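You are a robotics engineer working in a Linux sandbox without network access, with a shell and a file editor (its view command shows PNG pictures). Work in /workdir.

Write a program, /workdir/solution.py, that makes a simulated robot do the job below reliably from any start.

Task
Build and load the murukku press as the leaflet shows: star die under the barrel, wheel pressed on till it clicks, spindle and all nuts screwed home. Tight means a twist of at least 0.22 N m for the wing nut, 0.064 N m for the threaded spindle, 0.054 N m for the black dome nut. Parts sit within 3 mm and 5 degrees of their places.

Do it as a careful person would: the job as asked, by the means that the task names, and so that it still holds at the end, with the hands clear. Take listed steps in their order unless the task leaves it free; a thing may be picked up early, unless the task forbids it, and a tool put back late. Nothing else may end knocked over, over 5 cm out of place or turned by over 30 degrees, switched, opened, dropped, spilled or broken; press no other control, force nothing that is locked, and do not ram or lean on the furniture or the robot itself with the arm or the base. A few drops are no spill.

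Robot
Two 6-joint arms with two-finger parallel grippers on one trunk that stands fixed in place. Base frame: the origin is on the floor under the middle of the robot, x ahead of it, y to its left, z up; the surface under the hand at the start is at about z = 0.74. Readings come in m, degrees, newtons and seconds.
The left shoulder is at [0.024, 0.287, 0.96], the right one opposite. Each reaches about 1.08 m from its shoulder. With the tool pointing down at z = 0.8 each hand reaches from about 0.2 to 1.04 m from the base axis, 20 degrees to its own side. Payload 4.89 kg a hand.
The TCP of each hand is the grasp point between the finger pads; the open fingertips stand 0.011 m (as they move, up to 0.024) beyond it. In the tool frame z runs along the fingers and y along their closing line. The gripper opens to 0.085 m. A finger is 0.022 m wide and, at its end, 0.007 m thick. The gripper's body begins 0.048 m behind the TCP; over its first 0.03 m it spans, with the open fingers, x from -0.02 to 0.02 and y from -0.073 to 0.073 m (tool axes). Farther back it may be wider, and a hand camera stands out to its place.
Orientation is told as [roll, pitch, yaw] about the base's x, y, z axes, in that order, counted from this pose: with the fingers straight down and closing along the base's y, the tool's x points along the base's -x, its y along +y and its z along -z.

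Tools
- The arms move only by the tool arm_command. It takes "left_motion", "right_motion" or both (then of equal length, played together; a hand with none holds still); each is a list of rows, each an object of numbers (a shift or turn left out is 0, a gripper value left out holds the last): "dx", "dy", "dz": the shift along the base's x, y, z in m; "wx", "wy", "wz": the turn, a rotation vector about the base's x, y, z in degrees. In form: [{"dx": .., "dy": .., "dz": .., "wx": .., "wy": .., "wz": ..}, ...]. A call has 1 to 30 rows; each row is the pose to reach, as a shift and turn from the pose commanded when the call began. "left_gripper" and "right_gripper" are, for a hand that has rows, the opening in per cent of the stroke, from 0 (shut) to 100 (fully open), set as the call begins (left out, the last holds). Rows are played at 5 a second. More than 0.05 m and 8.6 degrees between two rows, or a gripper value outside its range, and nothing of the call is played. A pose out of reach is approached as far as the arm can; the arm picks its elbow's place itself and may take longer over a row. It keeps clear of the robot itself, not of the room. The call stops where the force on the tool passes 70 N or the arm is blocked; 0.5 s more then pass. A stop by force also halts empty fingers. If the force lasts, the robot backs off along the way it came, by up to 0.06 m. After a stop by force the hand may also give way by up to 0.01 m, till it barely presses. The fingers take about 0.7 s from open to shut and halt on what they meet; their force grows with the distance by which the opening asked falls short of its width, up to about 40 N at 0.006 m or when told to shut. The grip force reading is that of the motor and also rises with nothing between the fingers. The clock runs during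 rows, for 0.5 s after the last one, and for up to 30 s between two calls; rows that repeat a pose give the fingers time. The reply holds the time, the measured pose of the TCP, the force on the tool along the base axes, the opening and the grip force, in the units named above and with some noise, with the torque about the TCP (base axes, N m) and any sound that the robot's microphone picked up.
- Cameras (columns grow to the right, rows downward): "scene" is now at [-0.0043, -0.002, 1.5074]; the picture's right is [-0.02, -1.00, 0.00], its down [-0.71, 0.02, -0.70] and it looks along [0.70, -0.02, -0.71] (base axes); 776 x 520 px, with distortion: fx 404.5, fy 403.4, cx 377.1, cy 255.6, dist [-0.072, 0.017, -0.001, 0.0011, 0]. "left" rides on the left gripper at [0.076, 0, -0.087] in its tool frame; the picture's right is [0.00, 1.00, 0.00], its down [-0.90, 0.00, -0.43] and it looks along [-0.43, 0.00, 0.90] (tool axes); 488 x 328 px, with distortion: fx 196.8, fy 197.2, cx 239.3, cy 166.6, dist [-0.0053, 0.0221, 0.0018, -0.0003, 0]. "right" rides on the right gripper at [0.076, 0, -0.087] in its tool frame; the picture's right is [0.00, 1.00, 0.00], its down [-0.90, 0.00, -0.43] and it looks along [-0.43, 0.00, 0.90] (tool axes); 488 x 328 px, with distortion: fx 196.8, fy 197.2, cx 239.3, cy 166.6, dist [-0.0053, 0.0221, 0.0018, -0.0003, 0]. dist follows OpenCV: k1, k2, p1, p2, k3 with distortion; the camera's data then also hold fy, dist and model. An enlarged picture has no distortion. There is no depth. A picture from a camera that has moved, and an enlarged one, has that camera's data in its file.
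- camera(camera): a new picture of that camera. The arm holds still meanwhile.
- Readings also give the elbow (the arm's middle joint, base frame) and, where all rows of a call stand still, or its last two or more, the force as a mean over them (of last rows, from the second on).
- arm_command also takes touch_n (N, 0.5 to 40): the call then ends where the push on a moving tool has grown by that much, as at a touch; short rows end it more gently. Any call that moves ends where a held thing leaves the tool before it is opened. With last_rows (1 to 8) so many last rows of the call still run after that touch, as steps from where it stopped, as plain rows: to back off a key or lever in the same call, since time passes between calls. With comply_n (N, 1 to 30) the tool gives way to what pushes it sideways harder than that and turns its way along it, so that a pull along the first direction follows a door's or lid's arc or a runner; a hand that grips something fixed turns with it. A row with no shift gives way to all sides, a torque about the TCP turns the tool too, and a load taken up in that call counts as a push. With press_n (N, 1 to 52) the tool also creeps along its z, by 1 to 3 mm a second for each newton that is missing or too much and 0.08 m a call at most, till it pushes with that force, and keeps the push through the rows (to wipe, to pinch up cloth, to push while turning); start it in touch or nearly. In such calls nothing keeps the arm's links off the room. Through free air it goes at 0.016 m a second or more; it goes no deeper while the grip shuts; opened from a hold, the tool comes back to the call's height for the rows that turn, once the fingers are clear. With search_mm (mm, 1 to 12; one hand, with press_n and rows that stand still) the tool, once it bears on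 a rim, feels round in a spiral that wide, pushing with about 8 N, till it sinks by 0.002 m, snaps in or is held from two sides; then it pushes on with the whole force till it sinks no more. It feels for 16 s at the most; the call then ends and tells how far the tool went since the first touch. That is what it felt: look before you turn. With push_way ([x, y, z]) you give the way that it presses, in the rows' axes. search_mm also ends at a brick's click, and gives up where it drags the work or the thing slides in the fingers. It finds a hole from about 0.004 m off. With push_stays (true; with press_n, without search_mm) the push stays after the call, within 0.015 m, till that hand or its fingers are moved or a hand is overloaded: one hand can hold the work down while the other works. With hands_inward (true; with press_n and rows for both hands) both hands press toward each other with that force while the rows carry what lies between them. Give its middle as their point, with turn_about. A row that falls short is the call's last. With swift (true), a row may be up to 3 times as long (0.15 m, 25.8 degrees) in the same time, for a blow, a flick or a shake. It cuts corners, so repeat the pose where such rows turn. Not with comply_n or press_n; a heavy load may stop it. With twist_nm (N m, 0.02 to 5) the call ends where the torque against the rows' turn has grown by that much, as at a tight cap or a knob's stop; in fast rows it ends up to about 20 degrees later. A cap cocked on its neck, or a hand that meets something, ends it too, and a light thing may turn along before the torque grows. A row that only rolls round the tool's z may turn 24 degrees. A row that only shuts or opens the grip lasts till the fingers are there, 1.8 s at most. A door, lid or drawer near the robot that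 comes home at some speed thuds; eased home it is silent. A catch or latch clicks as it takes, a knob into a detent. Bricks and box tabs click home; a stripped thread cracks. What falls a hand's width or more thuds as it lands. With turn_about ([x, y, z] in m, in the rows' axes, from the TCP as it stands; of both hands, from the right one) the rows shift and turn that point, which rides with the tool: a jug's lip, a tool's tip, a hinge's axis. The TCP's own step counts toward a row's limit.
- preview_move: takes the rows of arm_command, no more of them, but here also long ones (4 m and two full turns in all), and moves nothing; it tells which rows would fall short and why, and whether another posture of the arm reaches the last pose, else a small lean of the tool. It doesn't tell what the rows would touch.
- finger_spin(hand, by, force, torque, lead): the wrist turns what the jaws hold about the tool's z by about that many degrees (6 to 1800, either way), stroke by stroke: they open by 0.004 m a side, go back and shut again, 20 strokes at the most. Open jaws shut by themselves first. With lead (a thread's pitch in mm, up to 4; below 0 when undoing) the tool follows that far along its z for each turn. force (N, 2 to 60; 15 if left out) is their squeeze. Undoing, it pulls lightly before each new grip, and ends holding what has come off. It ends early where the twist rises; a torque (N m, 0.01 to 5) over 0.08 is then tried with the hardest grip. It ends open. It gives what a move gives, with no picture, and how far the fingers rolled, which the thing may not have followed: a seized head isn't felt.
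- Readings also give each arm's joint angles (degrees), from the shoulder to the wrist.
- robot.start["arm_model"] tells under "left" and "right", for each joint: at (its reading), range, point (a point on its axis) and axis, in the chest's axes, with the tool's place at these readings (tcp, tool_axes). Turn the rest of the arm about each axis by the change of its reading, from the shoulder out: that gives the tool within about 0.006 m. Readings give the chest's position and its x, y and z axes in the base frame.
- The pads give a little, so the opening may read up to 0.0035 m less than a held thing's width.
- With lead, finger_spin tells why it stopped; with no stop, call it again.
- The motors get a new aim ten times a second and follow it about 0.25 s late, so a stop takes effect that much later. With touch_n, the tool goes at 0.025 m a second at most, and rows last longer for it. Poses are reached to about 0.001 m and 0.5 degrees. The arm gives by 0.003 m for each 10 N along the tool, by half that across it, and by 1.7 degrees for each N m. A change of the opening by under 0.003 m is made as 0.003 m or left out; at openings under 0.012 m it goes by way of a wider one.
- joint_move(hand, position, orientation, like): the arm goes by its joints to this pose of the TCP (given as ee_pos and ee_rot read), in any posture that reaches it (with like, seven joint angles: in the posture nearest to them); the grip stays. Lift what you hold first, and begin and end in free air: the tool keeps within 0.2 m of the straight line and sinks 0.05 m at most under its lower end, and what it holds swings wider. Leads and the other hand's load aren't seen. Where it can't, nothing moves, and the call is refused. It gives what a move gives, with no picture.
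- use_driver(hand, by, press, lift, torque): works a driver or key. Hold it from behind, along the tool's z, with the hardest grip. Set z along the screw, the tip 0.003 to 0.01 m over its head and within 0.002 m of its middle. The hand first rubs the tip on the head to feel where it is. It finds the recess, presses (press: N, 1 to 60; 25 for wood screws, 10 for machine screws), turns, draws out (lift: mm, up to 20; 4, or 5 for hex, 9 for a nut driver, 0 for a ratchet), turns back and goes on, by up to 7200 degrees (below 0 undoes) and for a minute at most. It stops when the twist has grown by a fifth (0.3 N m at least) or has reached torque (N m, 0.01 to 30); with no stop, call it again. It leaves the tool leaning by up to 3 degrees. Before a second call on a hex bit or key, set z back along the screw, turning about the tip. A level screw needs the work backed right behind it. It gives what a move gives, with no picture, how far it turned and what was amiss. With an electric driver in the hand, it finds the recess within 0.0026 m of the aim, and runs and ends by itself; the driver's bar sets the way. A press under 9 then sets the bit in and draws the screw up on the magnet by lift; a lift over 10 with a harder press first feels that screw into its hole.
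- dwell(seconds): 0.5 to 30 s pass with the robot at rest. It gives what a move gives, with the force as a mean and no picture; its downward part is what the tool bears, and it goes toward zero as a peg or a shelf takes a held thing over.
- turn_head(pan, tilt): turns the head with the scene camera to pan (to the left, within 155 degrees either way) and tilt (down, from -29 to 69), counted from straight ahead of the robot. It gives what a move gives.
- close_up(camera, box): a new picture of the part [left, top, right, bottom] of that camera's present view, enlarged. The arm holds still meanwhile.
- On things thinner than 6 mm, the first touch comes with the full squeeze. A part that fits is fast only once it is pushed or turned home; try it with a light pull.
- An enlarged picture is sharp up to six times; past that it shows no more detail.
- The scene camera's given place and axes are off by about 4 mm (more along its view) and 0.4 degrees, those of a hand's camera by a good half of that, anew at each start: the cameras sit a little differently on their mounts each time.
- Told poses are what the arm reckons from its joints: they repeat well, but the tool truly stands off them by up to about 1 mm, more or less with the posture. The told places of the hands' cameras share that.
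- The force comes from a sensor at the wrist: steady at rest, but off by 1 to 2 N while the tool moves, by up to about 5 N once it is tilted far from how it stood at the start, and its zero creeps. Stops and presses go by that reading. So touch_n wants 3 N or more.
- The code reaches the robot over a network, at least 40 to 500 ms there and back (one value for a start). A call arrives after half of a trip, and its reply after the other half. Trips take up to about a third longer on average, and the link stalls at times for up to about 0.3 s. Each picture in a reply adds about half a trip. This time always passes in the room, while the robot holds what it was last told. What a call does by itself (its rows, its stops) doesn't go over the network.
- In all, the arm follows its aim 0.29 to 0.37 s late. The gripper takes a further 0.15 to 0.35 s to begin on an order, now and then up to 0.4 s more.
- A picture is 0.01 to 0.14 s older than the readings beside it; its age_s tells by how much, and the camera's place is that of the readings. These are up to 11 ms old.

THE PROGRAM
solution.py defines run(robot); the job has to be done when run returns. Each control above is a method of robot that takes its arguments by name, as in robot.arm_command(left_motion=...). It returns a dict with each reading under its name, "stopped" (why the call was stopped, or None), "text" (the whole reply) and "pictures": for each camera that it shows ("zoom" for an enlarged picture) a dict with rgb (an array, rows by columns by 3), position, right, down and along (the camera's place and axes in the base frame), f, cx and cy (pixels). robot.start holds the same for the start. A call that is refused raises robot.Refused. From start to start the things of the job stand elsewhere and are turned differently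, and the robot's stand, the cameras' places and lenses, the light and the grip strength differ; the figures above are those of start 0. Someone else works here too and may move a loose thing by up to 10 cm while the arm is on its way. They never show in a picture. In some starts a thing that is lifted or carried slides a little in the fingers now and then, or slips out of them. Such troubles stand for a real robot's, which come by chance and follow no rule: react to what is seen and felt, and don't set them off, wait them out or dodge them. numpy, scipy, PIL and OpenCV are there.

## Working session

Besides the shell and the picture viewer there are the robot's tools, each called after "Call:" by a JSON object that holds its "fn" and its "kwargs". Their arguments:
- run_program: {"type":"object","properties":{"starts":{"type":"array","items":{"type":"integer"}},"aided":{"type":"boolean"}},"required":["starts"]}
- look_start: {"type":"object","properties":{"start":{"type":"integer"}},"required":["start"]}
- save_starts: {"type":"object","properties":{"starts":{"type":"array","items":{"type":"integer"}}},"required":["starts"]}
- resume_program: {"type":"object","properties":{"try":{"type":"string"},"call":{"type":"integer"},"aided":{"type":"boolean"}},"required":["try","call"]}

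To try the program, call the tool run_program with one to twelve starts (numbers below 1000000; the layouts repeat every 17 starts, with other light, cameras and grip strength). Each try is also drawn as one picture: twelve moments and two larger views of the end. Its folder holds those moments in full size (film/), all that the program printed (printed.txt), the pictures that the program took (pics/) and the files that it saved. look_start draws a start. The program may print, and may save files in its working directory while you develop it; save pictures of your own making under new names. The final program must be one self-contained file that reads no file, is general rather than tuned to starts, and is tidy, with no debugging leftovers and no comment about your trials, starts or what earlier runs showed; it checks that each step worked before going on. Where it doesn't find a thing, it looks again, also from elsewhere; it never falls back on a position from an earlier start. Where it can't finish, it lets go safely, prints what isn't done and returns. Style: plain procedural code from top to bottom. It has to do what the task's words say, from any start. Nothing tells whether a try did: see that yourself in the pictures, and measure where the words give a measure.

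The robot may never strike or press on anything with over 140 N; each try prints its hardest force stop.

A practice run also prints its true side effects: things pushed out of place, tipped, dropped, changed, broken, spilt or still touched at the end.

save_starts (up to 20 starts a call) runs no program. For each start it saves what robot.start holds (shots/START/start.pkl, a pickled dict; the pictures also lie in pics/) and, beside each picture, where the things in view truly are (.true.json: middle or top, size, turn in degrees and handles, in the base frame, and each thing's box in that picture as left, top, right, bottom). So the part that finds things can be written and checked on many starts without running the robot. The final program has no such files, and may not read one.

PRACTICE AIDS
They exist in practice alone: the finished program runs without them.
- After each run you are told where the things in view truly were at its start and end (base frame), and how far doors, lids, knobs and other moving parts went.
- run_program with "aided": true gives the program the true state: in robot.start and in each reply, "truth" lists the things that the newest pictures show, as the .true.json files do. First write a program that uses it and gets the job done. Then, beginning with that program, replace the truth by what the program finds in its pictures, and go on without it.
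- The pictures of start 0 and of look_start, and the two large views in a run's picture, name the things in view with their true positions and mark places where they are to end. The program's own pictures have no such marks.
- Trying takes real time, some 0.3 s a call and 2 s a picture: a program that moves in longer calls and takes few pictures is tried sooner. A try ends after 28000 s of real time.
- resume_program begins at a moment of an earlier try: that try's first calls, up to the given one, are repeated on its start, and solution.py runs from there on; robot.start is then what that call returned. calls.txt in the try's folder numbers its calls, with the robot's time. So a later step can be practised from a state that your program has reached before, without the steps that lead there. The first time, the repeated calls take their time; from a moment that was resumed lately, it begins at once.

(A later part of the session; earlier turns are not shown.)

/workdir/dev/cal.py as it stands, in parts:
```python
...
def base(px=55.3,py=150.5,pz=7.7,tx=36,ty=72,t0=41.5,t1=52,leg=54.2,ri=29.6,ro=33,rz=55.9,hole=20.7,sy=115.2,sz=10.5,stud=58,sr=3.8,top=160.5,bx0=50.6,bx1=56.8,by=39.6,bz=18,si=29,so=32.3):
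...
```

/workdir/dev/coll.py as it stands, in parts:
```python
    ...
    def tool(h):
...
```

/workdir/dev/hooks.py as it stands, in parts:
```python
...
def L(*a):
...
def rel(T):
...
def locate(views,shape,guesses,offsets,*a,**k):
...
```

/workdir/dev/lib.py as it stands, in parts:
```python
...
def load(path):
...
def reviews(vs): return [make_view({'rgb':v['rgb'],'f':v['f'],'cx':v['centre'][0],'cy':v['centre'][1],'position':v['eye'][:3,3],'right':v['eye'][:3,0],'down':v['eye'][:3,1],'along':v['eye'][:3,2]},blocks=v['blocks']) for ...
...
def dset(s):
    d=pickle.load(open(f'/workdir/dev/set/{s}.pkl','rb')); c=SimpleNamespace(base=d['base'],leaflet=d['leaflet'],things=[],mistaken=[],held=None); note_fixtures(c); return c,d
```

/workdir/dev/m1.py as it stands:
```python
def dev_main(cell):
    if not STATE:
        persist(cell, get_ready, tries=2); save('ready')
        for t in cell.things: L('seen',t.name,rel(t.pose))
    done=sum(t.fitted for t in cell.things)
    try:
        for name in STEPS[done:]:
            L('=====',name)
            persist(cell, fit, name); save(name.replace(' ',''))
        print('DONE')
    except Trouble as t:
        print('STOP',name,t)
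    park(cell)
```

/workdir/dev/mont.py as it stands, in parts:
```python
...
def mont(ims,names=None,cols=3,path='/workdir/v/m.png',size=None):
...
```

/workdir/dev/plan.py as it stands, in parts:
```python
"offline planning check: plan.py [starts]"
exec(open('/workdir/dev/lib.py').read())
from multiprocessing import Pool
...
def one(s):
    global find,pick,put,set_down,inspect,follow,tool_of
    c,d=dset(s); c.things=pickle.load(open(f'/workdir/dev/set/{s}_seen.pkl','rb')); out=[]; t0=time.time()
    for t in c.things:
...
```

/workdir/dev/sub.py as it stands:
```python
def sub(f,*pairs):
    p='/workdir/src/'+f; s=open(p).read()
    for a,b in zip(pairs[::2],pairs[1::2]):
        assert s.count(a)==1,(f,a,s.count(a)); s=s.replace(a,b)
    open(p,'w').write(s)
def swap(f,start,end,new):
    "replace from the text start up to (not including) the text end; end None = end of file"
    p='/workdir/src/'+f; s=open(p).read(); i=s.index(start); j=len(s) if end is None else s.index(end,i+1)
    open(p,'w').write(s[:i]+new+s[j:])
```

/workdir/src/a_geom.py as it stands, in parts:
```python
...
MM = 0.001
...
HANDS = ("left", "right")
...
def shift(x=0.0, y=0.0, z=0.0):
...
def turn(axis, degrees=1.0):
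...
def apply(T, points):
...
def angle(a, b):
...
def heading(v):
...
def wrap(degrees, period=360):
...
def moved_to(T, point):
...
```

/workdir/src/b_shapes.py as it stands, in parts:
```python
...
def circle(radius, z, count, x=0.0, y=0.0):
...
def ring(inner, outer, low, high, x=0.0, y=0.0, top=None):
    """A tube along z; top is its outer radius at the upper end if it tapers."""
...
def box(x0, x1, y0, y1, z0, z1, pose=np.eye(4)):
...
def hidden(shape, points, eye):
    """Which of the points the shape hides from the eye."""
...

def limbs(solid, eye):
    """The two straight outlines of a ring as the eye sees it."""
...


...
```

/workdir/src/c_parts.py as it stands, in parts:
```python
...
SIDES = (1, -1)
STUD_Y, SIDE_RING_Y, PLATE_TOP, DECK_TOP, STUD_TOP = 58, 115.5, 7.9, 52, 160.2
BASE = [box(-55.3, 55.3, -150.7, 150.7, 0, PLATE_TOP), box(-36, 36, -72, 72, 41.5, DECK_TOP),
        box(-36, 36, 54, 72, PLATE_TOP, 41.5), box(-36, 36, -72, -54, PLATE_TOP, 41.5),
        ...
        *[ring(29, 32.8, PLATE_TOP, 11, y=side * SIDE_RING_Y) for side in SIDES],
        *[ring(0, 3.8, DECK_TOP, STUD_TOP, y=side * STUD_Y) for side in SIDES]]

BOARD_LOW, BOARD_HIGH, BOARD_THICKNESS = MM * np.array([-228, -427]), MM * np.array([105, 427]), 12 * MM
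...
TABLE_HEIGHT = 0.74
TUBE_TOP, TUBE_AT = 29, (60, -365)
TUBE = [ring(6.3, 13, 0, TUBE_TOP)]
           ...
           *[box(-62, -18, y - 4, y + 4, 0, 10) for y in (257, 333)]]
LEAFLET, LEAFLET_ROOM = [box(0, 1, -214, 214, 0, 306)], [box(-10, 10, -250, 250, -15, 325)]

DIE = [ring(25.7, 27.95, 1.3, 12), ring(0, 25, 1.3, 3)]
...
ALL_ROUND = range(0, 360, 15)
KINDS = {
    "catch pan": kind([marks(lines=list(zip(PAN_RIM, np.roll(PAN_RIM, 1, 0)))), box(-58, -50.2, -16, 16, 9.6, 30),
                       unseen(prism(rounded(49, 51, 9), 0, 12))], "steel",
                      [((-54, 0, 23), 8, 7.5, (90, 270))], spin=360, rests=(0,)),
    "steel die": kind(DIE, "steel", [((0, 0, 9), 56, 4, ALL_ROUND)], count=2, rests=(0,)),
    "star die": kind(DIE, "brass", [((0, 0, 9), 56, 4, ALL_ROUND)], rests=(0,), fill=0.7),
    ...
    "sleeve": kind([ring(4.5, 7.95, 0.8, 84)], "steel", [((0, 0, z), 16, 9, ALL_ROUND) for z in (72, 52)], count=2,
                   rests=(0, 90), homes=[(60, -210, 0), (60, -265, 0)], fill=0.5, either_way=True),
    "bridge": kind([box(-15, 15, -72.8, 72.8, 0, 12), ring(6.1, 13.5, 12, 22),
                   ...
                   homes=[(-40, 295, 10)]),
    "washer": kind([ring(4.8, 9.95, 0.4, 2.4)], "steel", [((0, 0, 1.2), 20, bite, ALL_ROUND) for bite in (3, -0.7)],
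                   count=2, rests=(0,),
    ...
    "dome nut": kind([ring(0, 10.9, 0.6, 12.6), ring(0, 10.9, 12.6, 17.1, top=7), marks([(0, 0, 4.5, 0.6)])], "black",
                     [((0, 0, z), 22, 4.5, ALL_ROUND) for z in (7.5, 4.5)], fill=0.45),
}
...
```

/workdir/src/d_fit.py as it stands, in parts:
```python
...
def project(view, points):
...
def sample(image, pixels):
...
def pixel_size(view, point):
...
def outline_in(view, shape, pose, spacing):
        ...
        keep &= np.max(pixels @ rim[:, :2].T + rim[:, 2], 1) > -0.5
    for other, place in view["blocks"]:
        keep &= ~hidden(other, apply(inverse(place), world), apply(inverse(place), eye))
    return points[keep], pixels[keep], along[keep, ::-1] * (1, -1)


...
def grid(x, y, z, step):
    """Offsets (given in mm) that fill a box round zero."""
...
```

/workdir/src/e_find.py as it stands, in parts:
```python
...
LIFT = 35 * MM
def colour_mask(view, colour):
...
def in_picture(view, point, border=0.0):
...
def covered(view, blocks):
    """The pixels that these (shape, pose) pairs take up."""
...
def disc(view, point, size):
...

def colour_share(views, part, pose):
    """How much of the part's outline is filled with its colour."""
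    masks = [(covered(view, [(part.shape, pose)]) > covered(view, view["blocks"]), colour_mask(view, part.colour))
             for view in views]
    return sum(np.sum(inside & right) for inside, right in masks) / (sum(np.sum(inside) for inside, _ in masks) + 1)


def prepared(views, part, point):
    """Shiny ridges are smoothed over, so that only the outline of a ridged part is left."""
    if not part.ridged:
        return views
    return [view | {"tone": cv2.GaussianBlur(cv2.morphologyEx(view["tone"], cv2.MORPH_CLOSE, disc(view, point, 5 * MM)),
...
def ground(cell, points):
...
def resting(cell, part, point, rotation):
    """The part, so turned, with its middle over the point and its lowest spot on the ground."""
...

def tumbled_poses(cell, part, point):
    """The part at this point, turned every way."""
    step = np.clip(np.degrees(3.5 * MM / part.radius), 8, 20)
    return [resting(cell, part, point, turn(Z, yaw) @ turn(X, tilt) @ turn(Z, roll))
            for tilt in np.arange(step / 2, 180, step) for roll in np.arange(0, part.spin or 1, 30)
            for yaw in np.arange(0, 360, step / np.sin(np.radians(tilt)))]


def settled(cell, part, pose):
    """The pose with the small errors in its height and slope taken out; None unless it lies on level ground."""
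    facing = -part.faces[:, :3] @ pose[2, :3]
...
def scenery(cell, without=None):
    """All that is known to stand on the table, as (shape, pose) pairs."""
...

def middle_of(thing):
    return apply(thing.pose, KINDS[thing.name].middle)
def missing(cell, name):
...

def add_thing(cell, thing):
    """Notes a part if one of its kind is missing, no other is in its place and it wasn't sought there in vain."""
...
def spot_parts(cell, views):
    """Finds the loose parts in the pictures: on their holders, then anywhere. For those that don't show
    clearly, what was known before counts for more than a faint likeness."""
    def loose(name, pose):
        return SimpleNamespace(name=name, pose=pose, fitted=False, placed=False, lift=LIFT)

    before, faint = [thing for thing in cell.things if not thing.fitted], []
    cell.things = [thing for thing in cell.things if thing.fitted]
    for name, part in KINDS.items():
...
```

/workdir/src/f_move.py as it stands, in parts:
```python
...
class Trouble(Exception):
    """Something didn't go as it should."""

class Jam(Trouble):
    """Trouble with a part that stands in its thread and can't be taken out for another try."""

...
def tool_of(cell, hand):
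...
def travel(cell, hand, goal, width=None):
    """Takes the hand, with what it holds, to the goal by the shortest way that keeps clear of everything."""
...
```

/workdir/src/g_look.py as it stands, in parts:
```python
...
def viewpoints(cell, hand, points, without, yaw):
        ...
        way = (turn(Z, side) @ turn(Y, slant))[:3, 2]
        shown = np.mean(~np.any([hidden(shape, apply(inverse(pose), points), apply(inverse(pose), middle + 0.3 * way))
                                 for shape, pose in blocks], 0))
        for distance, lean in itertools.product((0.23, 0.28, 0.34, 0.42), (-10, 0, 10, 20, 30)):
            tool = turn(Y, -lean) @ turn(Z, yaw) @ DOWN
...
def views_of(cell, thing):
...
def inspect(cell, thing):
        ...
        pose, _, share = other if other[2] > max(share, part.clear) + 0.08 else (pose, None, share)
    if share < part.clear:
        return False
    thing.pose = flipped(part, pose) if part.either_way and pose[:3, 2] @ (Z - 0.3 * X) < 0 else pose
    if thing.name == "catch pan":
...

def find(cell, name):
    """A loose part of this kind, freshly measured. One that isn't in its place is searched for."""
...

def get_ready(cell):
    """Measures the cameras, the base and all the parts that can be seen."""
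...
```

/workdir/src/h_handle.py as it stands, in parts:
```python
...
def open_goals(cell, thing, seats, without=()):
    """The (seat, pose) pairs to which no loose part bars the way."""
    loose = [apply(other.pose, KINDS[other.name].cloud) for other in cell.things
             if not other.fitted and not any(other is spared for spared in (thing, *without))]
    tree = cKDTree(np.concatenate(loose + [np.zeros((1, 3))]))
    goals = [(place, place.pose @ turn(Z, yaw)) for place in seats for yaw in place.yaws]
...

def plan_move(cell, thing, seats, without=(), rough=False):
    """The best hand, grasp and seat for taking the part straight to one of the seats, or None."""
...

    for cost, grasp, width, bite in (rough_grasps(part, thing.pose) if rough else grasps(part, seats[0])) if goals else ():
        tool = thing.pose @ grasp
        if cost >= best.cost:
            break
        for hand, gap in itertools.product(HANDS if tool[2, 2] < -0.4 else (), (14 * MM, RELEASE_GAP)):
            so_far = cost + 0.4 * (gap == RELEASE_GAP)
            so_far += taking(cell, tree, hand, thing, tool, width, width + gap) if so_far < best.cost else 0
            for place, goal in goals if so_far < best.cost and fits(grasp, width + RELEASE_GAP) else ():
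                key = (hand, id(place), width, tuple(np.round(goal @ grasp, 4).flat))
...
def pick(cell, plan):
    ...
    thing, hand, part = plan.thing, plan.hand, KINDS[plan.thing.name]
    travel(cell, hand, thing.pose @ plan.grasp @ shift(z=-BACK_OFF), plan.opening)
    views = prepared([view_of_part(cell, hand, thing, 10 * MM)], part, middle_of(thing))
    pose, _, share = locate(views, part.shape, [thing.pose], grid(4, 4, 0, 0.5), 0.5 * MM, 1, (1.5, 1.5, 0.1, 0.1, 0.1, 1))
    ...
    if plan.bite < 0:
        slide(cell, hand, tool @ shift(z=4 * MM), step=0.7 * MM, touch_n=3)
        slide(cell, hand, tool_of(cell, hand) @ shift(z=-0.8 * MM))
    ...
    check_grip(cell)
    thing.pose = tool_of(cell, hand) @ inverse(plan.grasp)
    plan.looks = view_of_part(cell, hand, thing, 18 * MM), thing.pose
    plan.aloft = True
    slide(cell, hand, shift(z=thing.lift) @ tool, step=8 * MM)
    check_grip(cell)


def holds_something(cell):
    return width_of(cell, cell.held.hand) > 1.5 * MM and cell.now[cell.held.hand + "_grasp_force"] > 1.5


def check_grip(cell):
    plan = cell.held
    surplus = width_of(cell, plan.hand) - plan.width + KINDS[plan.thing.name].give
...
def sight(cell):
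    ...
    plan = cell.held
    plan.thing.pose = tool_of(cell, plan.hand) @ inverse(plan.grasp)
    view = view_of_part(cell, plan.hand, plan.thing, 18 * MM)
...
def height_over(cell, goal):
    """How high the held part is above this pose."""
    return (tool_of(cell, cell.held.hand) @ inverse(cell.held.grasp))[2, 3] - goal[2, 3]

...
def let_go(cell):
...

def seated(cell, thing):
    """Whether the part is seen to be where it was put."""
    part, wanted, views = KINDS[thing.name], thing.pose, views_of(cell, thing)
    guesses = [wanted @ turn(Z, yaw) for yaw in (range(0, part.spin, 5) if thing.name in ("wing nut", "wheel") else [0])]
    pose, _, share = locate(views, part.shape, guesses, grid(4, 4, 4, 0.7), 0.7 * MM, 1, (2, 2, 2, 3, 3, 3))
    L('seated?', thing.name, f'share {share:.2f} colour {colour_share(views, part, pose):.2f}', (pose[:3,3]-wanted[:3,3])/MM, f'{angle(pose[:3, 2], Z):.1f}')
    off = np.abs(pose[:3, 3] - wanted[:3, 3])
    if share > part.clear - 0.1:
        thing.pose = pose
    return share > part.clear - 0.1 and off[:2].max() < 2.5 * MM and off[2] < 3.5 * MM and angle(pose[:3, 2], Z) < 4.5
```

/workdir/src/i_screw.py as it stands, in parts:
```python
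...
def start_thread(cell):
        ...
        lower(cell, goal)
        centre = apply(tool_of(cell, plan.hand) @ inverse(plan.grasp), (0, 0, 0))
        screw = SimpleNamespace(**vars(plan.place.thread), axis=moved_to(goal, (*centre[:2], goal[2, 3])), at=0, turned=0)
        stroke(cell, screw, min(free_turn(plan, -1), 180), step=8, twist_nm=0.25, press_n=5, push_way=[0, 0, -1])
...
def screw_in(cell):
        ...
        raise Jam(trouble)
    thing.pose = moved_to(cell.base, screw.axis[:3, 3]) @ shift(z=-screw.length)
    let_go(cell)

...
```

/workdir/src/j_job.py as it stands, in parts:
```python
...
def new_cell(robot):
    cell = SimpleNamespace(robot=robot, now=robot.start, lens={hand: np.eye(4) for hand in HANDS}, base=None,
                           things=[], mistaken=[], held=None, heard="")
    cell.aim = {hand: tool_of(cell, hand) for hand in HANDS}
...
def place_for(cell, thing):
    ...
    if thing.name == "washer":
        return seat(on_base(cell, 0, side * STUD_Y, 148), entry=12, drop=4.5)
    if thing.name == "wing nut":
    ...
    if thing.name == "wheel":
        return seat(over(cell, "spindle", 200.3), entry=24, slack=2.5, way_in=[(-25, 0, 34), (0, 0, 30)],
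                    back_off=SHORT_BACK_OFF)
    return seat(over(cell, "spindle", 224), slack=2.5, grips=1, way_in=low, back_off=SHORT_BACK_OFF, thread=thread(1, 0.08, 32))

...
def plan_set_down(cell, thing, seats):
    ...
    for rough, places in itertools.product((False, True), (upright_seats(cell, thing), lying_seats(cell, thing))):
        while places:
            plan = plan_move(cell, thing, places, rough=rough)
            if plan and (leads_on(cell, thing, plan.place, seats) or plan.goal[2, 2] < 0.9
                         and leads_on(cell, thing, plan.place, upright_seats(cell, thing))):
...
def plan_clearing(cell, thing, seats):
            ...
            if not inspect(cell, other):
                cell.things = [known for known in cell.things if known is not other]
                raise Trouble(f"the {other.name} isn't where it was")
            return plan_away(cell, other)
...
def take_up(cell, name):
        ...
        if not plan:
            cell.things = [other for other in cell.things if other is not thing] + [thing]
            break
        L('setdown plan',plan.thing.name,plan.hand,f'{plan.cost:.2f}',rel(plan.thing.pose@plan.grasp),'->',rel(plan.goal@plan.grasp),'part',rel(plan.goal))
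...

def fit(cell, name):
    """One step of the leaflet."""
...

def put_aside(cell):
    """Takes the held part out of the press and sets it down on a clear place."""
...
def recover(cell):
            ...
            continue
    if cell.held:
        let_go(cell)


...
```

```bash
cd /workdir && grep -h "seated?" runs/02[3-7]_*/log.txt | sed 's/^[^ ]* seated? //; s/  */ /g' | sort | awk '{printf "%s | ", $0; if (NR%2==0) print ""}' | cut -c1-200; echo; grep -h "held thing left\|don't hold\|has slid" runs/02[5-7]_*/log.txt | cut -c1-150
```

```text
barrel share 0.74 colour 0.89 [ 0.8 0.09 -1.05] 0.2 | barrel share 0.75 colour 0.90 [ 2.07 -1.61 -1.27] 0.8 | 
bridge share 0.74 colour 0.85 [-0.02 0.19 -0.16] 0.0 | bridge share 0.75 colour 0.78 [ 0.99 -0.08 -1.18] 0.0 | 
catch pan share 0.61 colour 0.64 [ 0.16 0.21 -0.67] 1.1 | catch pan share 0.65 colour 0.81 [ 0.69 0.48 -2.97] 1.4 | 
catch pan share 0.69 colour 0.64 [ 1.86 0.52 -1.28] 1.2 | dome nut share 0.56 colour 0.00 [ 1.35 1.26 -4.12] 1.0 | 
dome nut share 0.63 colour 0.00 [ 0.51 -0.31 0.43] 0.7 | dough share 0.88 colour 0.00 [ 0.34 1.3 -1.47] 1.5 | 
dough share 0.90 colour 0.00 [ 0.4 -0.43 -1.63] 0.1 | piston share 0.60 colour 0.00 [ 0.12 -0.03 0.05] 0.1 | 
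piston share 0.61 colour 0.00 [ 0.34 0.28 -0.62] 0.3 | sleeve share 0.67 colour 0.72 [ 0.3 0.05 -0.94] 0.1 | 
sleeve share 0.67 colour 0.94 [ 0.29 -0.16 -0.85] 0.2 | sleeve share 0.68 colour 0.64 [0.14 0.5 0.04] 0.3 | 
sleeve share 0.74 colour 0.61 [ 0.78 -0.09 -1.21] 0.2 | spindle share 0.39 colour 0.96 [ 0.09 -2.1 1.53] 1.3 | 
spindle share 0.40 colour 0.93 [1.11 0.19 0.72] 0.7 | star die share 0.66 colour 0.00 [-0. 0.32 0.3 ] 0.5 | 
star die share 0.68 colour 0.63 [ 0.3 0.08 -0.35] 0.3 | steel die share 0.63 colour 0.00 [ 0.18 -0.72 0.47] 0.2 | 
steel die share 0.67 colour 0.00 [ 0.29 0.02 -0.45] 0.3 | steel die share 0.67 colour 0.00 [0.22 0.32 0.41] 0.6 | 
steel die share 0.72 colour 0.00 [ 0.8 0.91 -0.09] 0.1 | steel die share 0.73 colour 0.00 [-0.11 0.11 0.74] 0.2 | 
washer share 0.57 colour 0.00 [ 0.79 -0.2 -0.36] 0.4 | washer share 0.64 colour 0.00 [0.65 0.09 0.25] 1.1 | 
washer share 0.67 colour 0.00 [ 0.8 -0.22 -1.08] 0.7 | washer share 0.70 colour 0.00 [ 0.43 -0.5 -0.09] 2.6 | 
wheel share 0.76 colour 0.65 [-0.08 0.74 -0.45] 0.4 | wheel share 0.78 colour 0.62 [-0.18 -0.22 -0.73] 0.3 | 
wing nut share 0.62 colour 0.92 [ 0.68 0.3 -0.2 ] 1.8 | wing nut share 0.68 colour 0.92 [ 0.44 0.13 -0.39] 0.5 | 
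wing nut share 0.70 colour 0.86 [ 0.09 0.4 -0.94] 0.4 | wing nut share 0.72 colour 0.84 [ 0.51 -0.87 0.03] 0.9 | 
wing nut share 0.74 colour 0.75 [ 0.84 -0.24 -0.63] 0.3 | 

[563|1137s]    > arm r 24 {} [ -84.  -324.7  298.4] [11.4  3.7 -5.1] F [ 1.  -0.7  0.3] T [ 0.12  0.17 -0.01] w 0.0 26.3 heard: thud stopped in row 11
[563|1140s] TROUBLE the arm was stopped on its way (stopped in row 11 (right hand): the held thing left the tool; the commanded pose is now the measur
[118|252s]    > arm r 15 {} [-208.4  -18.3  147. ] [-0.6  0.  60.1] F [ 0.1  0.  -0.1] T [-0.03  0.02  0.01] w 0.0 6.8 stopped in row 4 (right hand): 
[118|254s] TROUBLE the arm was stopped on its way (stopped in row 4 (right hand): the held thing left the tool; the commanded pose is now the measured
[153|329s] TROUBLE the barrel has slid in the fingers
[317|646s] TROUBLE the fingers don't hold the washer
[77|186s]    > arm l 5 {} [  1.1 115.5  72.1] [-0.1  0.1 44.9] F [-0.2  0.   0.3] T [-0.01 -0.03  0.01] w 44.9 0.3 stopped in row 5 (left hand): the h
[77|188s] TROUBLE the arm was stopped on its way (stopped in row 5 (left hand): the held thing left the tool; the commanded pose is now the measured o
[158|327s]    > arm l 20 {} [-11.  346.7 224.9] [  1.1  -5.1 -29.9] F [0.4 0.5 0.8] T [-0.04  0.09 -0.03] w 32.5 0.0 heard: thud stopped in row 8 (lef
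[158|329s] TROUBLE the arm was stopped on its way (stopped in row 8 (left hand): the held thing left the tool; the commanded pose is now the measured 
```

```bash
cd /workdir && cp -r src dev/src_027 && cat > /tmp/e1.py <<'EOF'
exec(open('/workdir/dev/sub.py').read())
swap('c_parts.py','TUBE_TOP, TUBE_AT =','LEAFLET, LEAFLET_ROOM','''HOLDERS = [ring(6.5, 14.3, 0, 28.3, 53.7, -365),
           *[ring(0, 3, 0, 8, x, y) for x, y in ((-100, -200), (-100, -275), (-176, -270))],
           *[ring(0, radius, 0, top, x, y) for x, radius, top in ((-20, 6, 10), (-20, 3.3, 15), (60, 3, 20))
             for y in (-210, -265)],
           *[box(-60, -20, y - 4, y + 4, 0, 10) for y in (255, 335)]]
''')
sub('c_parts.py','for bite in (3, -0.7)]','for bite in (4.5, -2)]',
 '''        *[ring(0, 3.8, DECK_TOP, STUD_TOP, y=side * STUD_Y) for side in SIDES]]
''','''        *STUDS]
''',
 'BASE = [box(-55.3','STUDS = [ring(0, 3.8, DECK_TOP, STUD_TOP, y=side * STUD_Y) for side in SIDES]\nBASE = [box(-55.3')
sub('b_shapes.py','def limbs(solid, eye):','''def in_sight(blocks, points, eye):
    """Which of the points none of these (shape, pose) pairs hides from the eye."""
    seen = np.ones(len(points), bool)
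    for shape, pose in blocks:
        seen &= ~hidden(shape, apply(inverse(pose), points), apply(inverse(pose), eye))
    return seen


def limbs(solid, eye):''')
sub('d_fit.py','''    for other, place in view["blocks"]:
        keep &= ~hidden(other, apply(inverse(place), world), apply(inverse(place), eye))
''','''    keep &= in_sight(view["blocks"], world, eye)
''')
swap('e_find.py','def colour_share(','def prepared(','''def colour_share(views, part, pose):
    """How much of the part's visible surface shows its colour."""
    points, right, seen = apply(pose, part.sparse), 0, 1
    for view in views:
        shown = in_sight(view["blocks"] + [(part.shape, pose)], points, view["eye"][:3, 3])
        right += sample(np.float32(colour_mask(view, part.colour)), project(view, points[None]))[0] @ shown
        seen += shown.sum()
    return right / seen


''')
swap('e_find.py','def tumbled_poses(','def settled(','''def tumbled_poses(cell, part, point):
    """The part at this point, turned every way and raised clear of the ground."""
    step = np.clip(np.degrees(3.5 * MM / part.radius), 8, 20)
    poses = [resting(cell, part, point, turn(Z, yaw) @ turn(X, tilt) @ turn(Z, roll))
             for tilt in np.arange(step / 2, 180, step) for roll in np.arange(0, part.spin or 1, 30)
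             for yaw in np.arange(0, 360, step / np.sin(np.radians(tilt)))]
    return [shift(z=max(point[2] - apply(pose, part.middle)[2], 0)) @ pose for pose in poses]


''')
sub('e_find.py','''    def loose(name, pose):
        return SimpleNamespace(name=name, pose=pose, fitted=False, placed=False, lift=LIFT)

''','','def middle_of(thing):','''def loose(name, pose):
    return SimpleNamespace(name=name, pose=pose, fitted=False, placed=False, lift=LIFT)


def middle_of(thing):''')
sub('g_look.py','''        shown = np.mean(~np.any([hidden(shape, apply(inverse(pose), points), apply(inverse(pose), middle + 0.3 * way))
                                 for shape, pose in blocks], 0))
''','''        shown = np.mean(in_sight(blocks, points, middle + 0.3 * way))
''')
sub('h_handle.py','    loose = [apply(other.pose','    clouds = [apply(other.pose','''             if not other.fitted and not any(other is spared''','''              if not other.fitted and not any(other is spared''','np.concatenate(loose + [np.zeros','np.concatenate(clouds + [np.zeros')
EOF
python3 /tmp/e1.py && cat > dev/cs.py <<'EOF'
exec(open('/workdir/dev/lib.py').read())
import collections
R=collections.defaultdict(list)
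for s in range(1,17):
    c,d=dset(s); c.things=pickle.load(open(f'/workdir/dev/set/{s}_seen.pkl','rb')); V=reviews(d['survey'])
    for t in c.things:
        seeing=[v for v in V if in_picture(v,middle_of(t),5)]
        if seeing: R[t.name].append(colour_share(seeing,KINDS[t.name],t.pose))
    for n,t,W in d['parts']:
        th=[x for x in c.things if x.name==n and np.linalg.norm(middle_of(x)-t['centre'])<0.02]
        if th: R[n+' close'].append(colour_share([v|{'blocks':v['blocks']+scenery(c,th[0])} for v in reviews(W)],KINDS[n],th[0].pose))
for n in sorted(R): print(n,KINDS[n.replace(' close','')].fill,np.percentile(R[n],[0,10,50,100]).round(2))
EOF
OMP_NUM_THREADS=1 python3 dev/cs.py
```

```text
barrel 0.6 [0.15 0.22 0.4  0.71]
barrel close 0.6 [0.23 0.24 0.32 0.79]
bridge 0.9 [0.71 0.71 0.72 0.77]
bridge close 0.9 [0.69 0.7  0.71 0.74]
catch pan 0.9 [0.88 0.91 0.95 0.98]
catch pan close 0.9 [0.85 0.86 0.9  0.94]
dome nut 0.45 [0.17 0.22 0.37 0.56]
dome nut close 0.45 [0.28 0.34 0.42 0.51]
dough 0.75 [0.5  0.55 0.58 0.8 ]
dough close 0.75 [0.53 0.59 0.63 0.82]
piston 0.9 [0.68 0.7  0.78 1.  ]
piston close 0.9 [0.61 0.71 0.79 0.85]
sleeve 0.5 [0.06 0.08 0.13 0.21]
sleeve close 0.5 [0.14 0.15 0.19 0.22]
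spindle 0.75 [0.54 0.61 0.7  0.86]
spindle close 0.75 [0.58 0.6  0.65 0.8 ]
star die 0.7 [0.38 0.41 0.6  0.79]
star die close 0.7 [0.55 0.56 0.67 0.79]
steel die 0.9 [0.61 0.8  0.87 1.  ]
steel die close 0.9 [0.66 0.69 0.8  0.85]
washer 0.9 [0.68 0.71 0.78 0.89]
washer close 0.9 [0.47 0.47 0.59 0.69]
wheel 0.55 [0.6  0.74 0.85 0.91]
wheel close 0.55 [0.73 0.8  0.85 0.9 ]
wing nut 0.55 [0.22 0.28 0.39 0.72]
wing nut close 0.55 [0.29 0.35 0.43 0.79]
```

```bash
cd /workdir && cat > /tmp/e2.py <<'EOF'
exec(open('/workdir/dev/sub.py').read())
swap('e_find.py','def colour_share(','def prepared(','''def colour_share(views, part, pose):
    """How much of the part's outline, as far as it is in sight, is filled with its colour."""
    points, right, seen = apply(pose, part.sparse), 0, 1
    for view in views:
        inside, shown = covered(view, [(part.shape, pose)]), np.zeros(view["rgb"].shape[:2], np.uint8)
        for pixel in project(view, points[in_sight(view["blocks"], points, view["eye"][:3, 3])]):
            cv2.circle(shown, pixel.astype(int).tolist(), int(3 * MM / pixel_size(view, points[0])) + 1, 1, -1)
        right += np.sum(inside & shown & colour_mask(view, part.colour))
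        seen += np.sum(inside & shown)
    return right / seen


''')
EOF
python3 /tmp/e2.py; OMP_NUM_THREADS=1 python3 dev/cs.py
```

```text
barrel 0.6 [0.38 0.42 0.72 0.85]
barrel close 0.6 [0.52 0.55 0.61 0.91]
bridge 0.9 [0.8  0.81 0.82 0.83]
bridge close 0.9 [0.83 0.84 0.84 0.84]
catch pan 0.9 [0.96 0.97 0.99 1.  ]
catch pan close 0.9 [0.92 0.93 0.95 0.97]
dome nut 0.45 [0.2  0.25 0.44 0.53]
dome nut close 0.45 [0.36 0.4  0.56 0.71]
dough 0.75 [0.72 0.76 0.84 0.93]
dough close 0.75 [0.82 0.87 0.93 0.98]
piston 0.9 [0.86 0.87 0.9  1.  ]
piston close 0.9 [0.82 0.88 0.93 0.94]
sleeve 0.5 [0.07 0.09 0.12 0.21]
sleeve close 0.5 [0.17 0.22 0.29 0.38]
spindle 0.75 [0.73 0.74 0.82 0.97]
spindle close 0.75 [0.79 0.82 0.84 0.92]
star die 0.7 [0.51 0.56 0.86 0.93]
star die close 0.7 [0.87 0.88 0.93 0.96]
steel die 0.9 [0.8  0.92 0.96 1.  ]
steel die close 0.9 [0.83 0.86 0.89 0.94]
washer 0.9 [0.73 0.76 0.8  0.85]
washer close 0.9 [0.75 0.75 0.77 0.79]
wheel 0.55 [0.59 0.76 0.79 0.82]
wheel close 0.55 [0.77 0.77 0.78 0.81]
wing nut 0.55 [0.34 0.53 0.67 0.92]
wing nut close 0.55 [0.78 0.83 0.88 0.98]
```

```bash
cd /workdir && cat > /tmp/v1.py <<'EOF'
exec(open('/workdir/dev/lib.py').read())
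ims=[];names=[]
pal=np.uint8([(90,90,200),(200,150,90),(0,160,0),(220,0,0),(230,230,230),(0,0,0),(230,200,0),(255,180,200)])
for s in (1,5,9,13):
    c,d=dset(s); V=reviews(d['survey']); p=apply(c.base,[0.06,-0.237,0.04])
    v=[v for v in V if in_picture(v,p,40)][0]; colour_mask(v,'steel'); u,w=project(v,p).astype(int)
    sl=np.s_[max(w-90,0):w+90,max(u-120,0):u+120]
    ims+=[v['rgb'][sl],pal[v['colours']][sl]]; names+=[str(s)]*2
mont(ims,names,cols=4,size=(360,270))
EOF
python3 /tmp/v1.py
```

```text
(no output)
```

View /workdir/v/m.png

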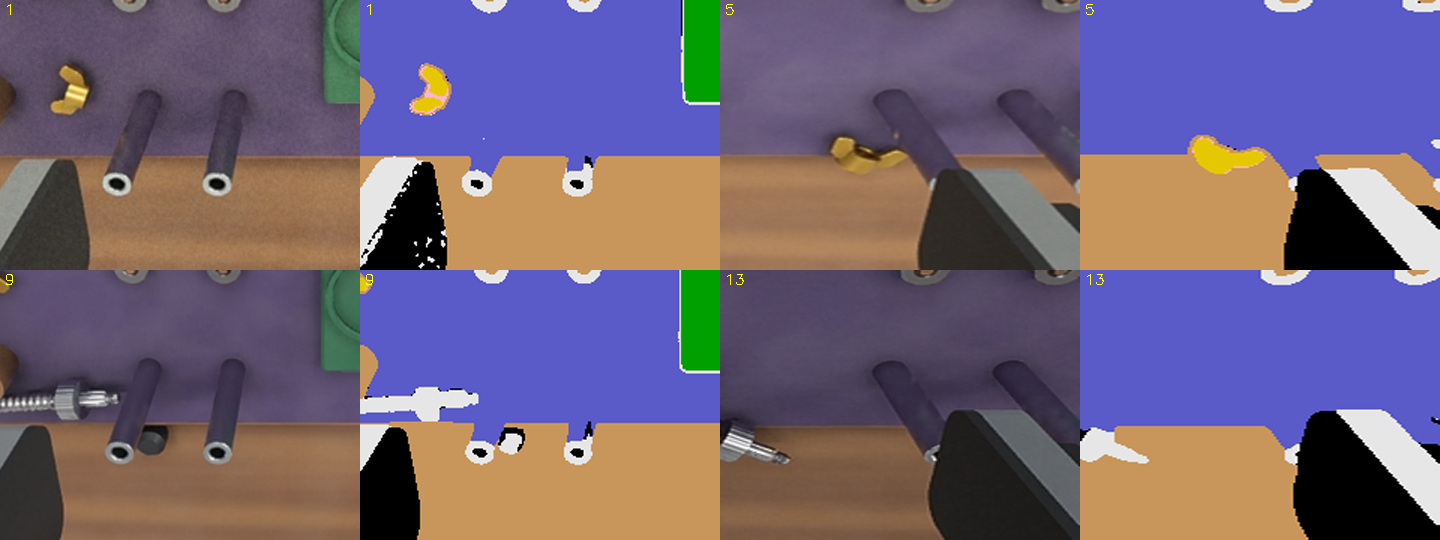

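```bash
cd /workdir && cat > /tmp/e3.py <<'EOF'
exec(open('/workdir/dev/sub.py').read())
sub('c_parts.py','(60, -265, 0)], fill=0.5','(60, -265, 0)], fill=0.25')
sub('f_move.py','''class Jam(Trouble):
    """Trouble with a part that stands in its thread and can't be taken out for another try."""''','''class DeadEnd(Trouble):
    """Trouble that another try won't mend."""''')
swap('g_look.py','def find(cell, name):','def get_ready(','''def search_board(cell, name, **flight):
    spot_parts(cell, survey(cell, **flight))


def search_press(cell, name):
    """Looks for a part that has fallen on the press: it is where its colour shows from all sides."""
    part = KINDS[name]
    points, votes = apply(cell.base @ shift(z=0.09), grid(76, 172, 88, 4)), 0
    alike = [(KINDS[thing.name].shape, thing.pose) for thing in cell.things if KINDS[thing.name].colour == part.colour]
    alike += [(STUDS, cell.base)] * (part.colour == "steel")
    for hand in HANDS:
        for view in two_views(cell, apply(cell.base, MM * circle(60, DECK_TOP + 5, 12)), 0.15, hand=hand):
            known = cv2.dilate(covered(view, alike + view["blocks"][:2]), disc(view, points.mean(0), 5 * MM))
            mask = cv2.GaussianBlur(np.float32(colour_mask(view, part.colour) > known), (0, 0),
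                                    0.4 * part.radius / pixel_size(view, points.mean(0)))
            votes += np.sqrt(sample(np.pad(mask, 1), project(view, points.reshape(45, -1, 3)) + 1)).ravel()
    for _ in range(3):
        point = points[np.argmax(votes)]
        votes[np.linalg.norm(points - point, axis=1) < part.radius + 10 * MM] = 0
        thing = loose(name, shift(*point - part.middle))
        L('press', rel(shift(*point)))
        if inspect(cell, thing):
            return add_thing(cell, thing)


def find(cell, name):
    """A loose part of this kind, freshly measured. One that isn't in its place is searched for."""
    searches = [(search_board, {}), (search_press, {}),
                (search_board, {"back": 0.04, "height": 0.31, "stations": (0.5, 0.27, 0.04)}),
                (search_board, {"back": 0.24, "height": 0.3, "stations": (0.33, 0.05)})]
    cell.mistaken = []
    while True:
        for thing in [thing for thing in cell.things if thing.name == name and not thing.fitted]:
            if inspect(cell, thing):
                return thing
            cell.things = [other for other in cell.things if other is not thing]
            cell.mistaken.append((name, middle_of(thing)))
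        if not searches:
            raise DeadEnd(f"the {name} isn't to be found")
        search, flight = searches.pop(0)
        search(cell, name, **flight)


''')
EOF
python3 /tmp/e3.py; grep -n "Jam" src/*
```

```text
src/i_screw.py:122:        raise Jam(trouble)
src/j_job.py:232:            if not tries_left or isinstance(trouble, Jam):
```

```bash
cd /workdir && cat > /tmp/e4.py <<'EOF'
exec(open('/workdir/dev/sub.py').read())
sub('i_screw.py','raise Jam(trouble)','raise DeadEnd(trouble)',
'''    thing.pose = moved_to(cell.base, screw.axis[:3, 3]) @ shift(z=-screw.length)
''','''    thing.pose = screw.axis @ turn(Z, -screw.at) @ shift(z=-screw.length)
''')
sub('j_job.py','isinstance(trouble, Jam)','isinstance(trouble, DeadEnd)',
'things=[], mistaken=[], held=None','things=[], mistaken=[], failed=[], held=None',
'entry=12, drop=4.5)','entry=12, drop=6)',
'seat(over(cell, "spindle", 200.3)','seat(on_base(cell, 0, 0, 200.3)',
'seat(over(cell, "spindle", 224)','seat(on_base(cell, 0, 0, 224)',
'''                cell.things = [known for known in cell.things if known is not other]
''','''                forget(cell, other)
''',
'''            cell.things = [other for other in cell.things if other is not thing] + [thing]
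''','''            forget(cell, thing)
            cell.things.append(thing)
''')
swap('j_job.py','def fit(cell, name):','def put_aside(','''def slipped_out(cell):
    return cell.held and cell.held.aloft and not holds_something(cell)


def fit(cell, name):
    """One step of the leaflet. A part that slips out over its seat may well have dropped into it."""
    plan = take_up(cell, name)
    try:
        screw_in(cell) if plan.place.thread else put(cell)
    except Trouble:
        if not slipped_out(cell) or np.linalg.norm((held_pose(cell) - plan.goal)[:2, 3]) > 30 * MM:
            raise
        note_place(plan)
        let_go(cell)
        if plan.place.thread or name in ("catch pan", "wheel"):
            raise
    if name == "catch pan":
        push_pan_home(cell, plan.hand, plan.thing)
    if name == "wheel":
        press_on(cell, plan)
    elif not plan.place.thread and not seated(cell, plan.thing):
        raise Trouble(f"the {name} isn't seen to sit right")
    plan.thing.fitted = True


''')
sub('j_job.py','''    if cell.held:
        let_go(cell)
''','''    if slipped_out(cell):
        forget(cell, cell.held.thing)
    if cell.held:
        let_go(cell)
''')
sub('e_find.py','def add_thing(cell, thing):','''def forget(cell, thing):
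    cell.things = [other for other in cell.things if other is not thing]


def add_thing(cell, thing):''')
swap('g_look.py','''    cell.mistaken = []
    while True:''','def get_ready(','''    cell.mistaken = []
    while True:
        while missing(cell, name) and searches:
            search, flight = searches.pop(0)
            search(cell, name, **flight)
        thing = next((thing for thing in cell.things if thing.name == name and not thing.fitted), None)
        if thing is None:
            raise DeadEnd(f"the {name} isn't to be found")
        if inspect(cell, thing):
            return thing
        forget(cell, thing)
        cell.mistaken.append((name, middle_of(thing)))


''')
sub('g_look.py','''            return add_thing(cell, thing)
''','''            return cell.things.insert(0, thing)
''','''    if share < part.clear:
        return False
''','''    twins = [middle_of(other) for other in cell.things if other.name == thing.name and other is not thing]
    if (share < part.clear or colour_share(views, part, pose) < 0.3 * part.fill
            or any(np.linalg.norm(twin - apply(pose, part.middle)) < 5 * MM for twin in twins)):
        return False
''')
sub('h_handle.py','''def plan_move(cell''','''def failures(cell, tool):
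    """How often a grasp much like this one has gone wrong."""
    return sum(np.linalg.norm(tool[:3, 3] - other[:3, 3]) < 15 * MM and np.abs(np.diag(tool.T @ other)[:3]).min() > 0.9
               for other in cell.failed)


def plan_move(cell''',
'so_far = cost + 0.4 * (gap == RELEASE_GAP)','so_far = cost + 0.4 * (gap == RELEASE_GAP) + 2 * failures(cell, tool)',
'''    travel(cell, hand, thing.pose @ plan.grasp @ shift(z=-BACK_OFF), plan.opening)
''','''    cell.failed.append(thing.pose @ plan.grasp)
    travel(cell, hand, thing.pose @ plan.grasp @ shift(z=-BACK_OFF), plan.opening)
''',
'tool @ shift(z=4 * MM), step=0.7 * MM','tool @ shift(z=5.5 * MM), step=0.7 * MM',
'''    thing.pose = tool_of(cell, hand) @ inverse(plan.grasp)
''','''    thing.pose = held_pose(cell)
''',
'''step=8 * MM)
    check_grip(cell)


def holds_something(cell):''','''step=8 * MM)
    check_grip(cell)
    cell.failed.pop()


def held_pose(cell):
    return tool_of(cell, cell.held.hand) @ inverse(cell.held.grasp)


def holds_something(cell):''',
'plan.thing.pose = tool_of(cell, plan.hand) @ inverse(plan.grasp)','plan.thing.pose = held_pose(cell)',
'return (tool_of(cell, cell.held.hand) @ inverse(cell.held.grasp))[2, 3] - goal[2, 3]','return held_pose(cell)[2, 3] - goal[2, 3]')
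swap('h_handle.py','def seated(cell, thing):',None,'''def seated(cell, thing):
    """Whether the part is seen to be where it was put. A die that rests on the rim of its ring leans but little."""
    part, wanted, views = KINDS[thing.name], thing.pose, views_of(cell, thing)
    pose, _, share = locate(views, part.shape, [wanted], grid(4, 4, 4, 0.7), 0.7 * MM, 1, (2, 2, 2, 3, 3, 3))
    off = apply(pose, part.middle) - middle_of(thing)
    L('seated?', thing.name, f'share {share:.2f} colour {colour_share(views, part, pose):.2f}', off/MM, f'{angle(pose[:3, 2], Z):.1f}')
    if share < 0.48 or colour_share(views, part, pose) < 0.3 * part.fill:
        return False
    thing.pose = pose
    if thing.name == "steel die":
        read_slots(views, thing)
        if thing.slotted and abs(wrap(heading(thing.pose[:3, 0]) - heading(wanted[:3, 0]), 180)) > 4.5:
            return False
    return (np.linalg.norm(off[:2]) < 3.2 * MM and off[2] < 2.5 * MM
            and angle(pose[:3, 2], Z) < (2.2 if part.shape is DIE else 4.5))


''')
sub('i_screw.py','centre = apply(tool_of(cell, plan.hand) @ inverse(plan.grasp), (0, 0, 0))\n        screw = SimpleNamespace(**vars(plan.place.thread), axis=moved_to(goal, (*centre[:2], goal[2, 3])), at=0, turned=0)',
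 'axis = moved_to(goal, (*held_pose(cell)[:2, 3], goal[2, 3]))\n        screw = SimpleNamespace(**vars(plan.place.thread), axis=axis, at=0, turned=0)')
EOF
python3 /tmp/e4.py; sed -i 's/things=\[\],mistaken=\[\],held=None)/things=[],mistaken=[],failed=[],held=None)/' dev/lib.py
python3 - <<'EOF'
import numpy as np
A=np.eye(4);A[:3,3]=(1,2,3);print(np.diag(A.T@A))
EOF
cat > /tmp/d11.py <<'EOF'
exec(open('/workdir/dev/lib.py').read())
c,d=dset(11); c.things=pickle.load(open('/workdir/dev/set/11_seen.pkl','rb'))
t=[t for t in c.things if t.name=='dome nut'][0]; print(rel(c,t.pose), [n for n,_,_ in d['parts']])
print([(n,(x['centre']-c.base[:3,3])*1000,x.get('tilt')) for n,x in d['truth'] if 'dome' in n])
EOF
python3 /tmp/d11.py
```

```text
[ 1.  1.  1. 15.]
[-213.4 -471.7    2.7] tilt 178.0 dir -124 yaw -0 ['wheel', 'wing nut', 'wing nut', 'spindle', 'sleeve', 'steel die', 'steel die', 'piston', 'star die', 'dough', 'catch pan', 'barrel']
[]
```

```bash
cd /workdir && cat > /tmp/d11.py <<'EOF'
exec(open('/workdir/dev/lib.py').read())
c,d=dset(11); c.things=pickle.load(open('/workdir/dev/set/11_seen.pkl','rb'))
t=[t for t in c.things if t.name=='dome nut'][0]; part=KINDS['dome nut']; vars(t).update(placed=False,lift=LIFT)
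print(settled(c,part,t.pose))
t.pose=resting(c,part,middle_of(t),turn(X,180)); print(rel(c,t.pose))
for o in c.things:
    vars(o).update(placed=False,lift=LIFT)
    if o is not t:
        if o.name=='steel die' and not hasattr(o,'slotted'): o.slotted=True
for n in STEPS[:-1]:
    o=next(o for o in c.things if o.name==n and not o.fitted); p=place_for(c,o); o.pose=shift(z=-(p.thread.length if p.thread else 0))@p.pose; o.fitted=True
seats=[place_for(c,t)]
for nm,S in (('seat',seats),('up',upright_seats(c,t)),('lying',lying_seats(c,t))):
    t0=time.time(); p=plan_move(c,t,S); print(nm,len(S),p and (round(p.cost,2),p.hand,rel(c,t.pose@p.grasp),rel(c,p.goal@p.grasp)),time.time()-t0,flush=True)
if p:
    tw=SimpleNamespace(**vars(t)|{'pose':p.place.pose}); c.things=[o for o in c.things if o is not t]+[tw]
    for nm,S in (('seat',seats),('up',upright_seats(c,tw))):
        t0=time.time(); q=plan_move(c,tw,S); print(nm,len(S),q and (round(q.cost,2),q.hand,rel(c,tw.pose@q.grasp),rel(c,q.goal@q.grasp)),time.time()-t0,flush=True)
EOF
OMP_NUM_THREADS=1 timeout 500 python3 /tmp/d11.py
```

```text
None
[-213.5 -472.     5.7] tilt 179.9 dir -119 yaw -0
seat 1 None 0.06550168991088867
up 4 None 50.34018087387085
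lying 12 (np.float64(7.41), 'right', '[-222.4 -487.3   11.5] tilt 120.1 dir 60 yaw 60', '[-144.1 -114.2   28.8] tilt 150.0 dir 140 yaw -40') 63.392807483673096
seat 1 None 0.31079912185668945
up 4 None 22.698426723480225
```

```bash
cd /workdir && cat > /tmp/e5.py <<'EOF'
exec(open('/workdir/dev/sub.py').read())
sub('c_parts.py','[((0, 0, z), 22, 4.5, ALL_ROUND) for z in (7.5, 4.5)]','[((0, 0, z), 22, bite, ALL_ROUND) for z, bite in ((7.5, 4.5), (9.5, 3.5), (4, 3.5))]')
sub('h_handle.py','''        for hand, gap in itertools.product(HANDS if tool[2, 2] < -0.4 else (), (14 * MM, RELEASE_GAP)):
''','''        ends = [(place, goal) for place, goal in goals if goal[2] @ grasp[:, 2] < -0.4] if tool[2, 2] < -0.4 else []
        for hand, gap in itertools.product(HANDS if ends else (), (14 * MM, RELEASE_GAP)):
''','for place, goal in goals if so_far < best.cost and fits','for place, goal in ends if so_far < best.cost and fits')
sub('j_job.py','''        while places:
            plan = plan_move(cell, thing, places, rough=rough)
''','''        for _ in range(4):
            plan = plan_move(cell, thing, places, rough=rough)
''')
sub('h_handle.py','''    for cost, grasp, width, bite in (rough_grasps(part, thing.pose) if rough else grasps(part, seats[0])) if goals else ():
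''','''    if not goals:
        return None
    for cost, grasp, width, bite in rough_grasps(part, thing.pose) if rough else grasps(part, seats[0]):
''')
EOF
python3 /tmp/e5.py; cat >> /tmp/d11.py <<'EOF'
EOF
OMP_NUM_THREADS=1 timeout 500 python3 -m cProfile -o /tmp/prof /tmp/d11.py; python3 -c "
import pstats; pstats.Stats('/tmp/prof').sort_stats('cumtime').print_stats(18)" | tail -22 | cut -c1-130
```

```text
None
[-213.5 -472.     5.7] tilt 179.9 dir -119 yaw -0
seat 1 None 0.07271409034729004
up 4 None 1.1420235633850098
lying 12 (np.float64(7.69), 'right', '[-222.8 -488.    12.5] tilt 120.1 dir 60 yaw 60', '[-143.3 -114.8   29.7] tilt 150.0 dir 140 yaw -40') 52.59338188171387
seat 1 None 0.36966800689697266
up 4 (np.float64(3.77), 'right', '[-169.3  -92.9   23.8] tilt 115.0 dir -40 yaw -40', '[-155.    62.3   27.2] tilt 155.0 dir 90 yaw -90') 14.879552841186523

   ncalls  tottime  percall  cumtime  percall filename:lineno(function)
    389/1    0.015    0.000   70.340   70.340 {built-in method builtins.exec}
        1    0.011    0.011   70.340   70.340 /tmp/d11.py:1(<module>)
        5    4.297    0.859   69.045   13.809 /workdir/src/h_handle.py:104(plan_move)
    35076    0.415    0.000   57.650    0.002 /workdir/src/h_handle.py:55(awkwardness)
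    45289    7.632    0.000   41.562    0.001 /workdir/src/f_move.py:83(clearance)
    19728    0.232    0.000   41.317    0.002 /workdir/src/h_handle.py:69(taking)
   255843    8.173    0.000   19.232    0.000 /workdir/src/a_geom.py:95(joints_for)
    15348    0.310    0.000   17.761    0.001 /workdir/src/h_handle.py:76(leaving)
   924533    3.360    0.000   11.792    0.000 /workdir/src/a_geom.py:25(turn)
   313616    0.158    0.000   11.744    0.000 {built-in method builtins.min}
   226445    0.548    0.000   11.574    0.000 /workdir/src/f_move.py:97(<genexpr>)
   181170    0.790    0.000   10.225    0.000 /workdir/src/e_find.py:72(ground)
   181173    3.130    0.000    9.435    0.000 /workdir/src/e_find.py:67(on_board)
   184665    0.743    0.000    7.036    0.000 /workdir/src/b_shapes.py:54(between)
   924533    6.054    0.000    6.054    0.000 {Rodrigues}
    45289    1.117    0.000    5.494    0.000 /workdir/src/a_geom.py:85(arm_frames)
  1600744    3.960    0.000    3.960    0.000 {method 'reduce' of 'numpy.ufunc' objects}
```

```bash
cd /workdir && OMP_NUM_THREADS=1 python3 dev/ev.py survey all 2>&1 | cut -c1-220; OMP_NUM_THREADS=1 python3 dev/ev.py close all 2>&1 | cut -c1-260
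```

```text
1 55s spindle~spindle [ 0. -1.  6.]; barrel~barrel [-2.  2.  5.]; dome [-132.7 -120.8    1.8] tilt 1.3 
2 60s catch pan~catch pan [ 0.  5. -4.]; dome [  66.5 -476.7  -10. ] tilt 1.1 
3 45s catch pan~catch pan [-5. -3. -3.]; wing nut~wing nut [-6.  0. 12.]; dome [-228.8 -310.5    0.3] tilt 0.5 
4 60s dome [  62.3 -425.7    1.5] tilt 1.4 
5 46s catch pan~catch pan [-9.  1.  2.]; dome [-144.4   24.9   -0. ] tilt 0.2 
6 40s spindle~spindle [ 4.  1. -5.]; dome [-225.7 -426.3   -3.6] tilt 1.0 
7 44s catch pan~catch pan [-1. -9. -3.]; dome [-163.8 -213.4    0.2] tilt 0.6 
8 61s catch pan~catch pan [-5.  3. -3.]; dome [-160.7   69.1   -1.1] tilt 0.7 
9 39s dome [ 124.2 -273.4    2.7] tilt 62.1
10 49s dome [ -57.1 -279.6   -0.4] tilt 0.6 ; wing nut~wing nut [-5.  6.  3.]
11 65s dome [-213.4 -471.7    2.7] tilt 178.
12 48s steel die~steel die [-6.  2.  6.]; wing nut~wing nut [-9. -2.  5.]; dome [-117.2  -19.     0.7] tilt 0.3 
13 54s dome [-132.4  -81.9    0.5] tilt 0.5 
14 45s dome [  97.6 -176.3    2.6] tilt 2.1 
15 47s dome [-203.9 -443.6  -13. ] tilt 0.9 
16 68s dome [  14.7 -344.1   -0.6] tilt 0.3 
Still running in the background as job /tmp/bash_jobs.1000/ba3694df4ecf (pid 6848).
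```

```bash
cd /workdir && tail -16 /tmp/bash_jobs.1000/ba3694df4ecf/stdout; sed -i 's/^def dev_main(cell):/def dev_main(cell):\n    vars(cell).setdefault("failed",[])/' dev/m1.py; python3 dev/build.py dev/m1.py
```

```text
1 31s spindle [1.1 2.  2.9] tilt 83/83 sh 0.56 n2
2 29s sleeve [-0.5  2.  -0.7] tilt 0/0 sh 0.65 n2
3 56s spindle [-1.6 -0.6  0.7] tilt 83/83 sh 0.46 n2; wing nut [-0.6 -0.1  0.6] tilt 84/83 sh 0.37 n2
4 26s wing nut [ 1.1  1.4 -0.3] tilt 91/90 sh 0.66 n1
5 29s 
6 33s 
7 35s spindle [ 0.  -0.1  2.5] tilt 102/97 sh 0.37 n1
8 32s catch pan [ 1.7 -0.2 -1.1] tilt 1/0 sh 0.82 n5
9 27s spindle [ 0.3 -0.2  1.5] tilt 88/83 sh 0.55 n1
10 36s 
11 37s 
12 69s wing nut [ 0.8  0.1 -1. ] tilt 90/89 sh 0.32 n3
13 38s 
14 45s piston [0.8 1.8 0.3] tilt 0/0 sh 0.50 n3
15 34s dough [1.4 1.  1.2] tilt 1/0 sh 0.84 n1
16 41s 
1987 lines
```

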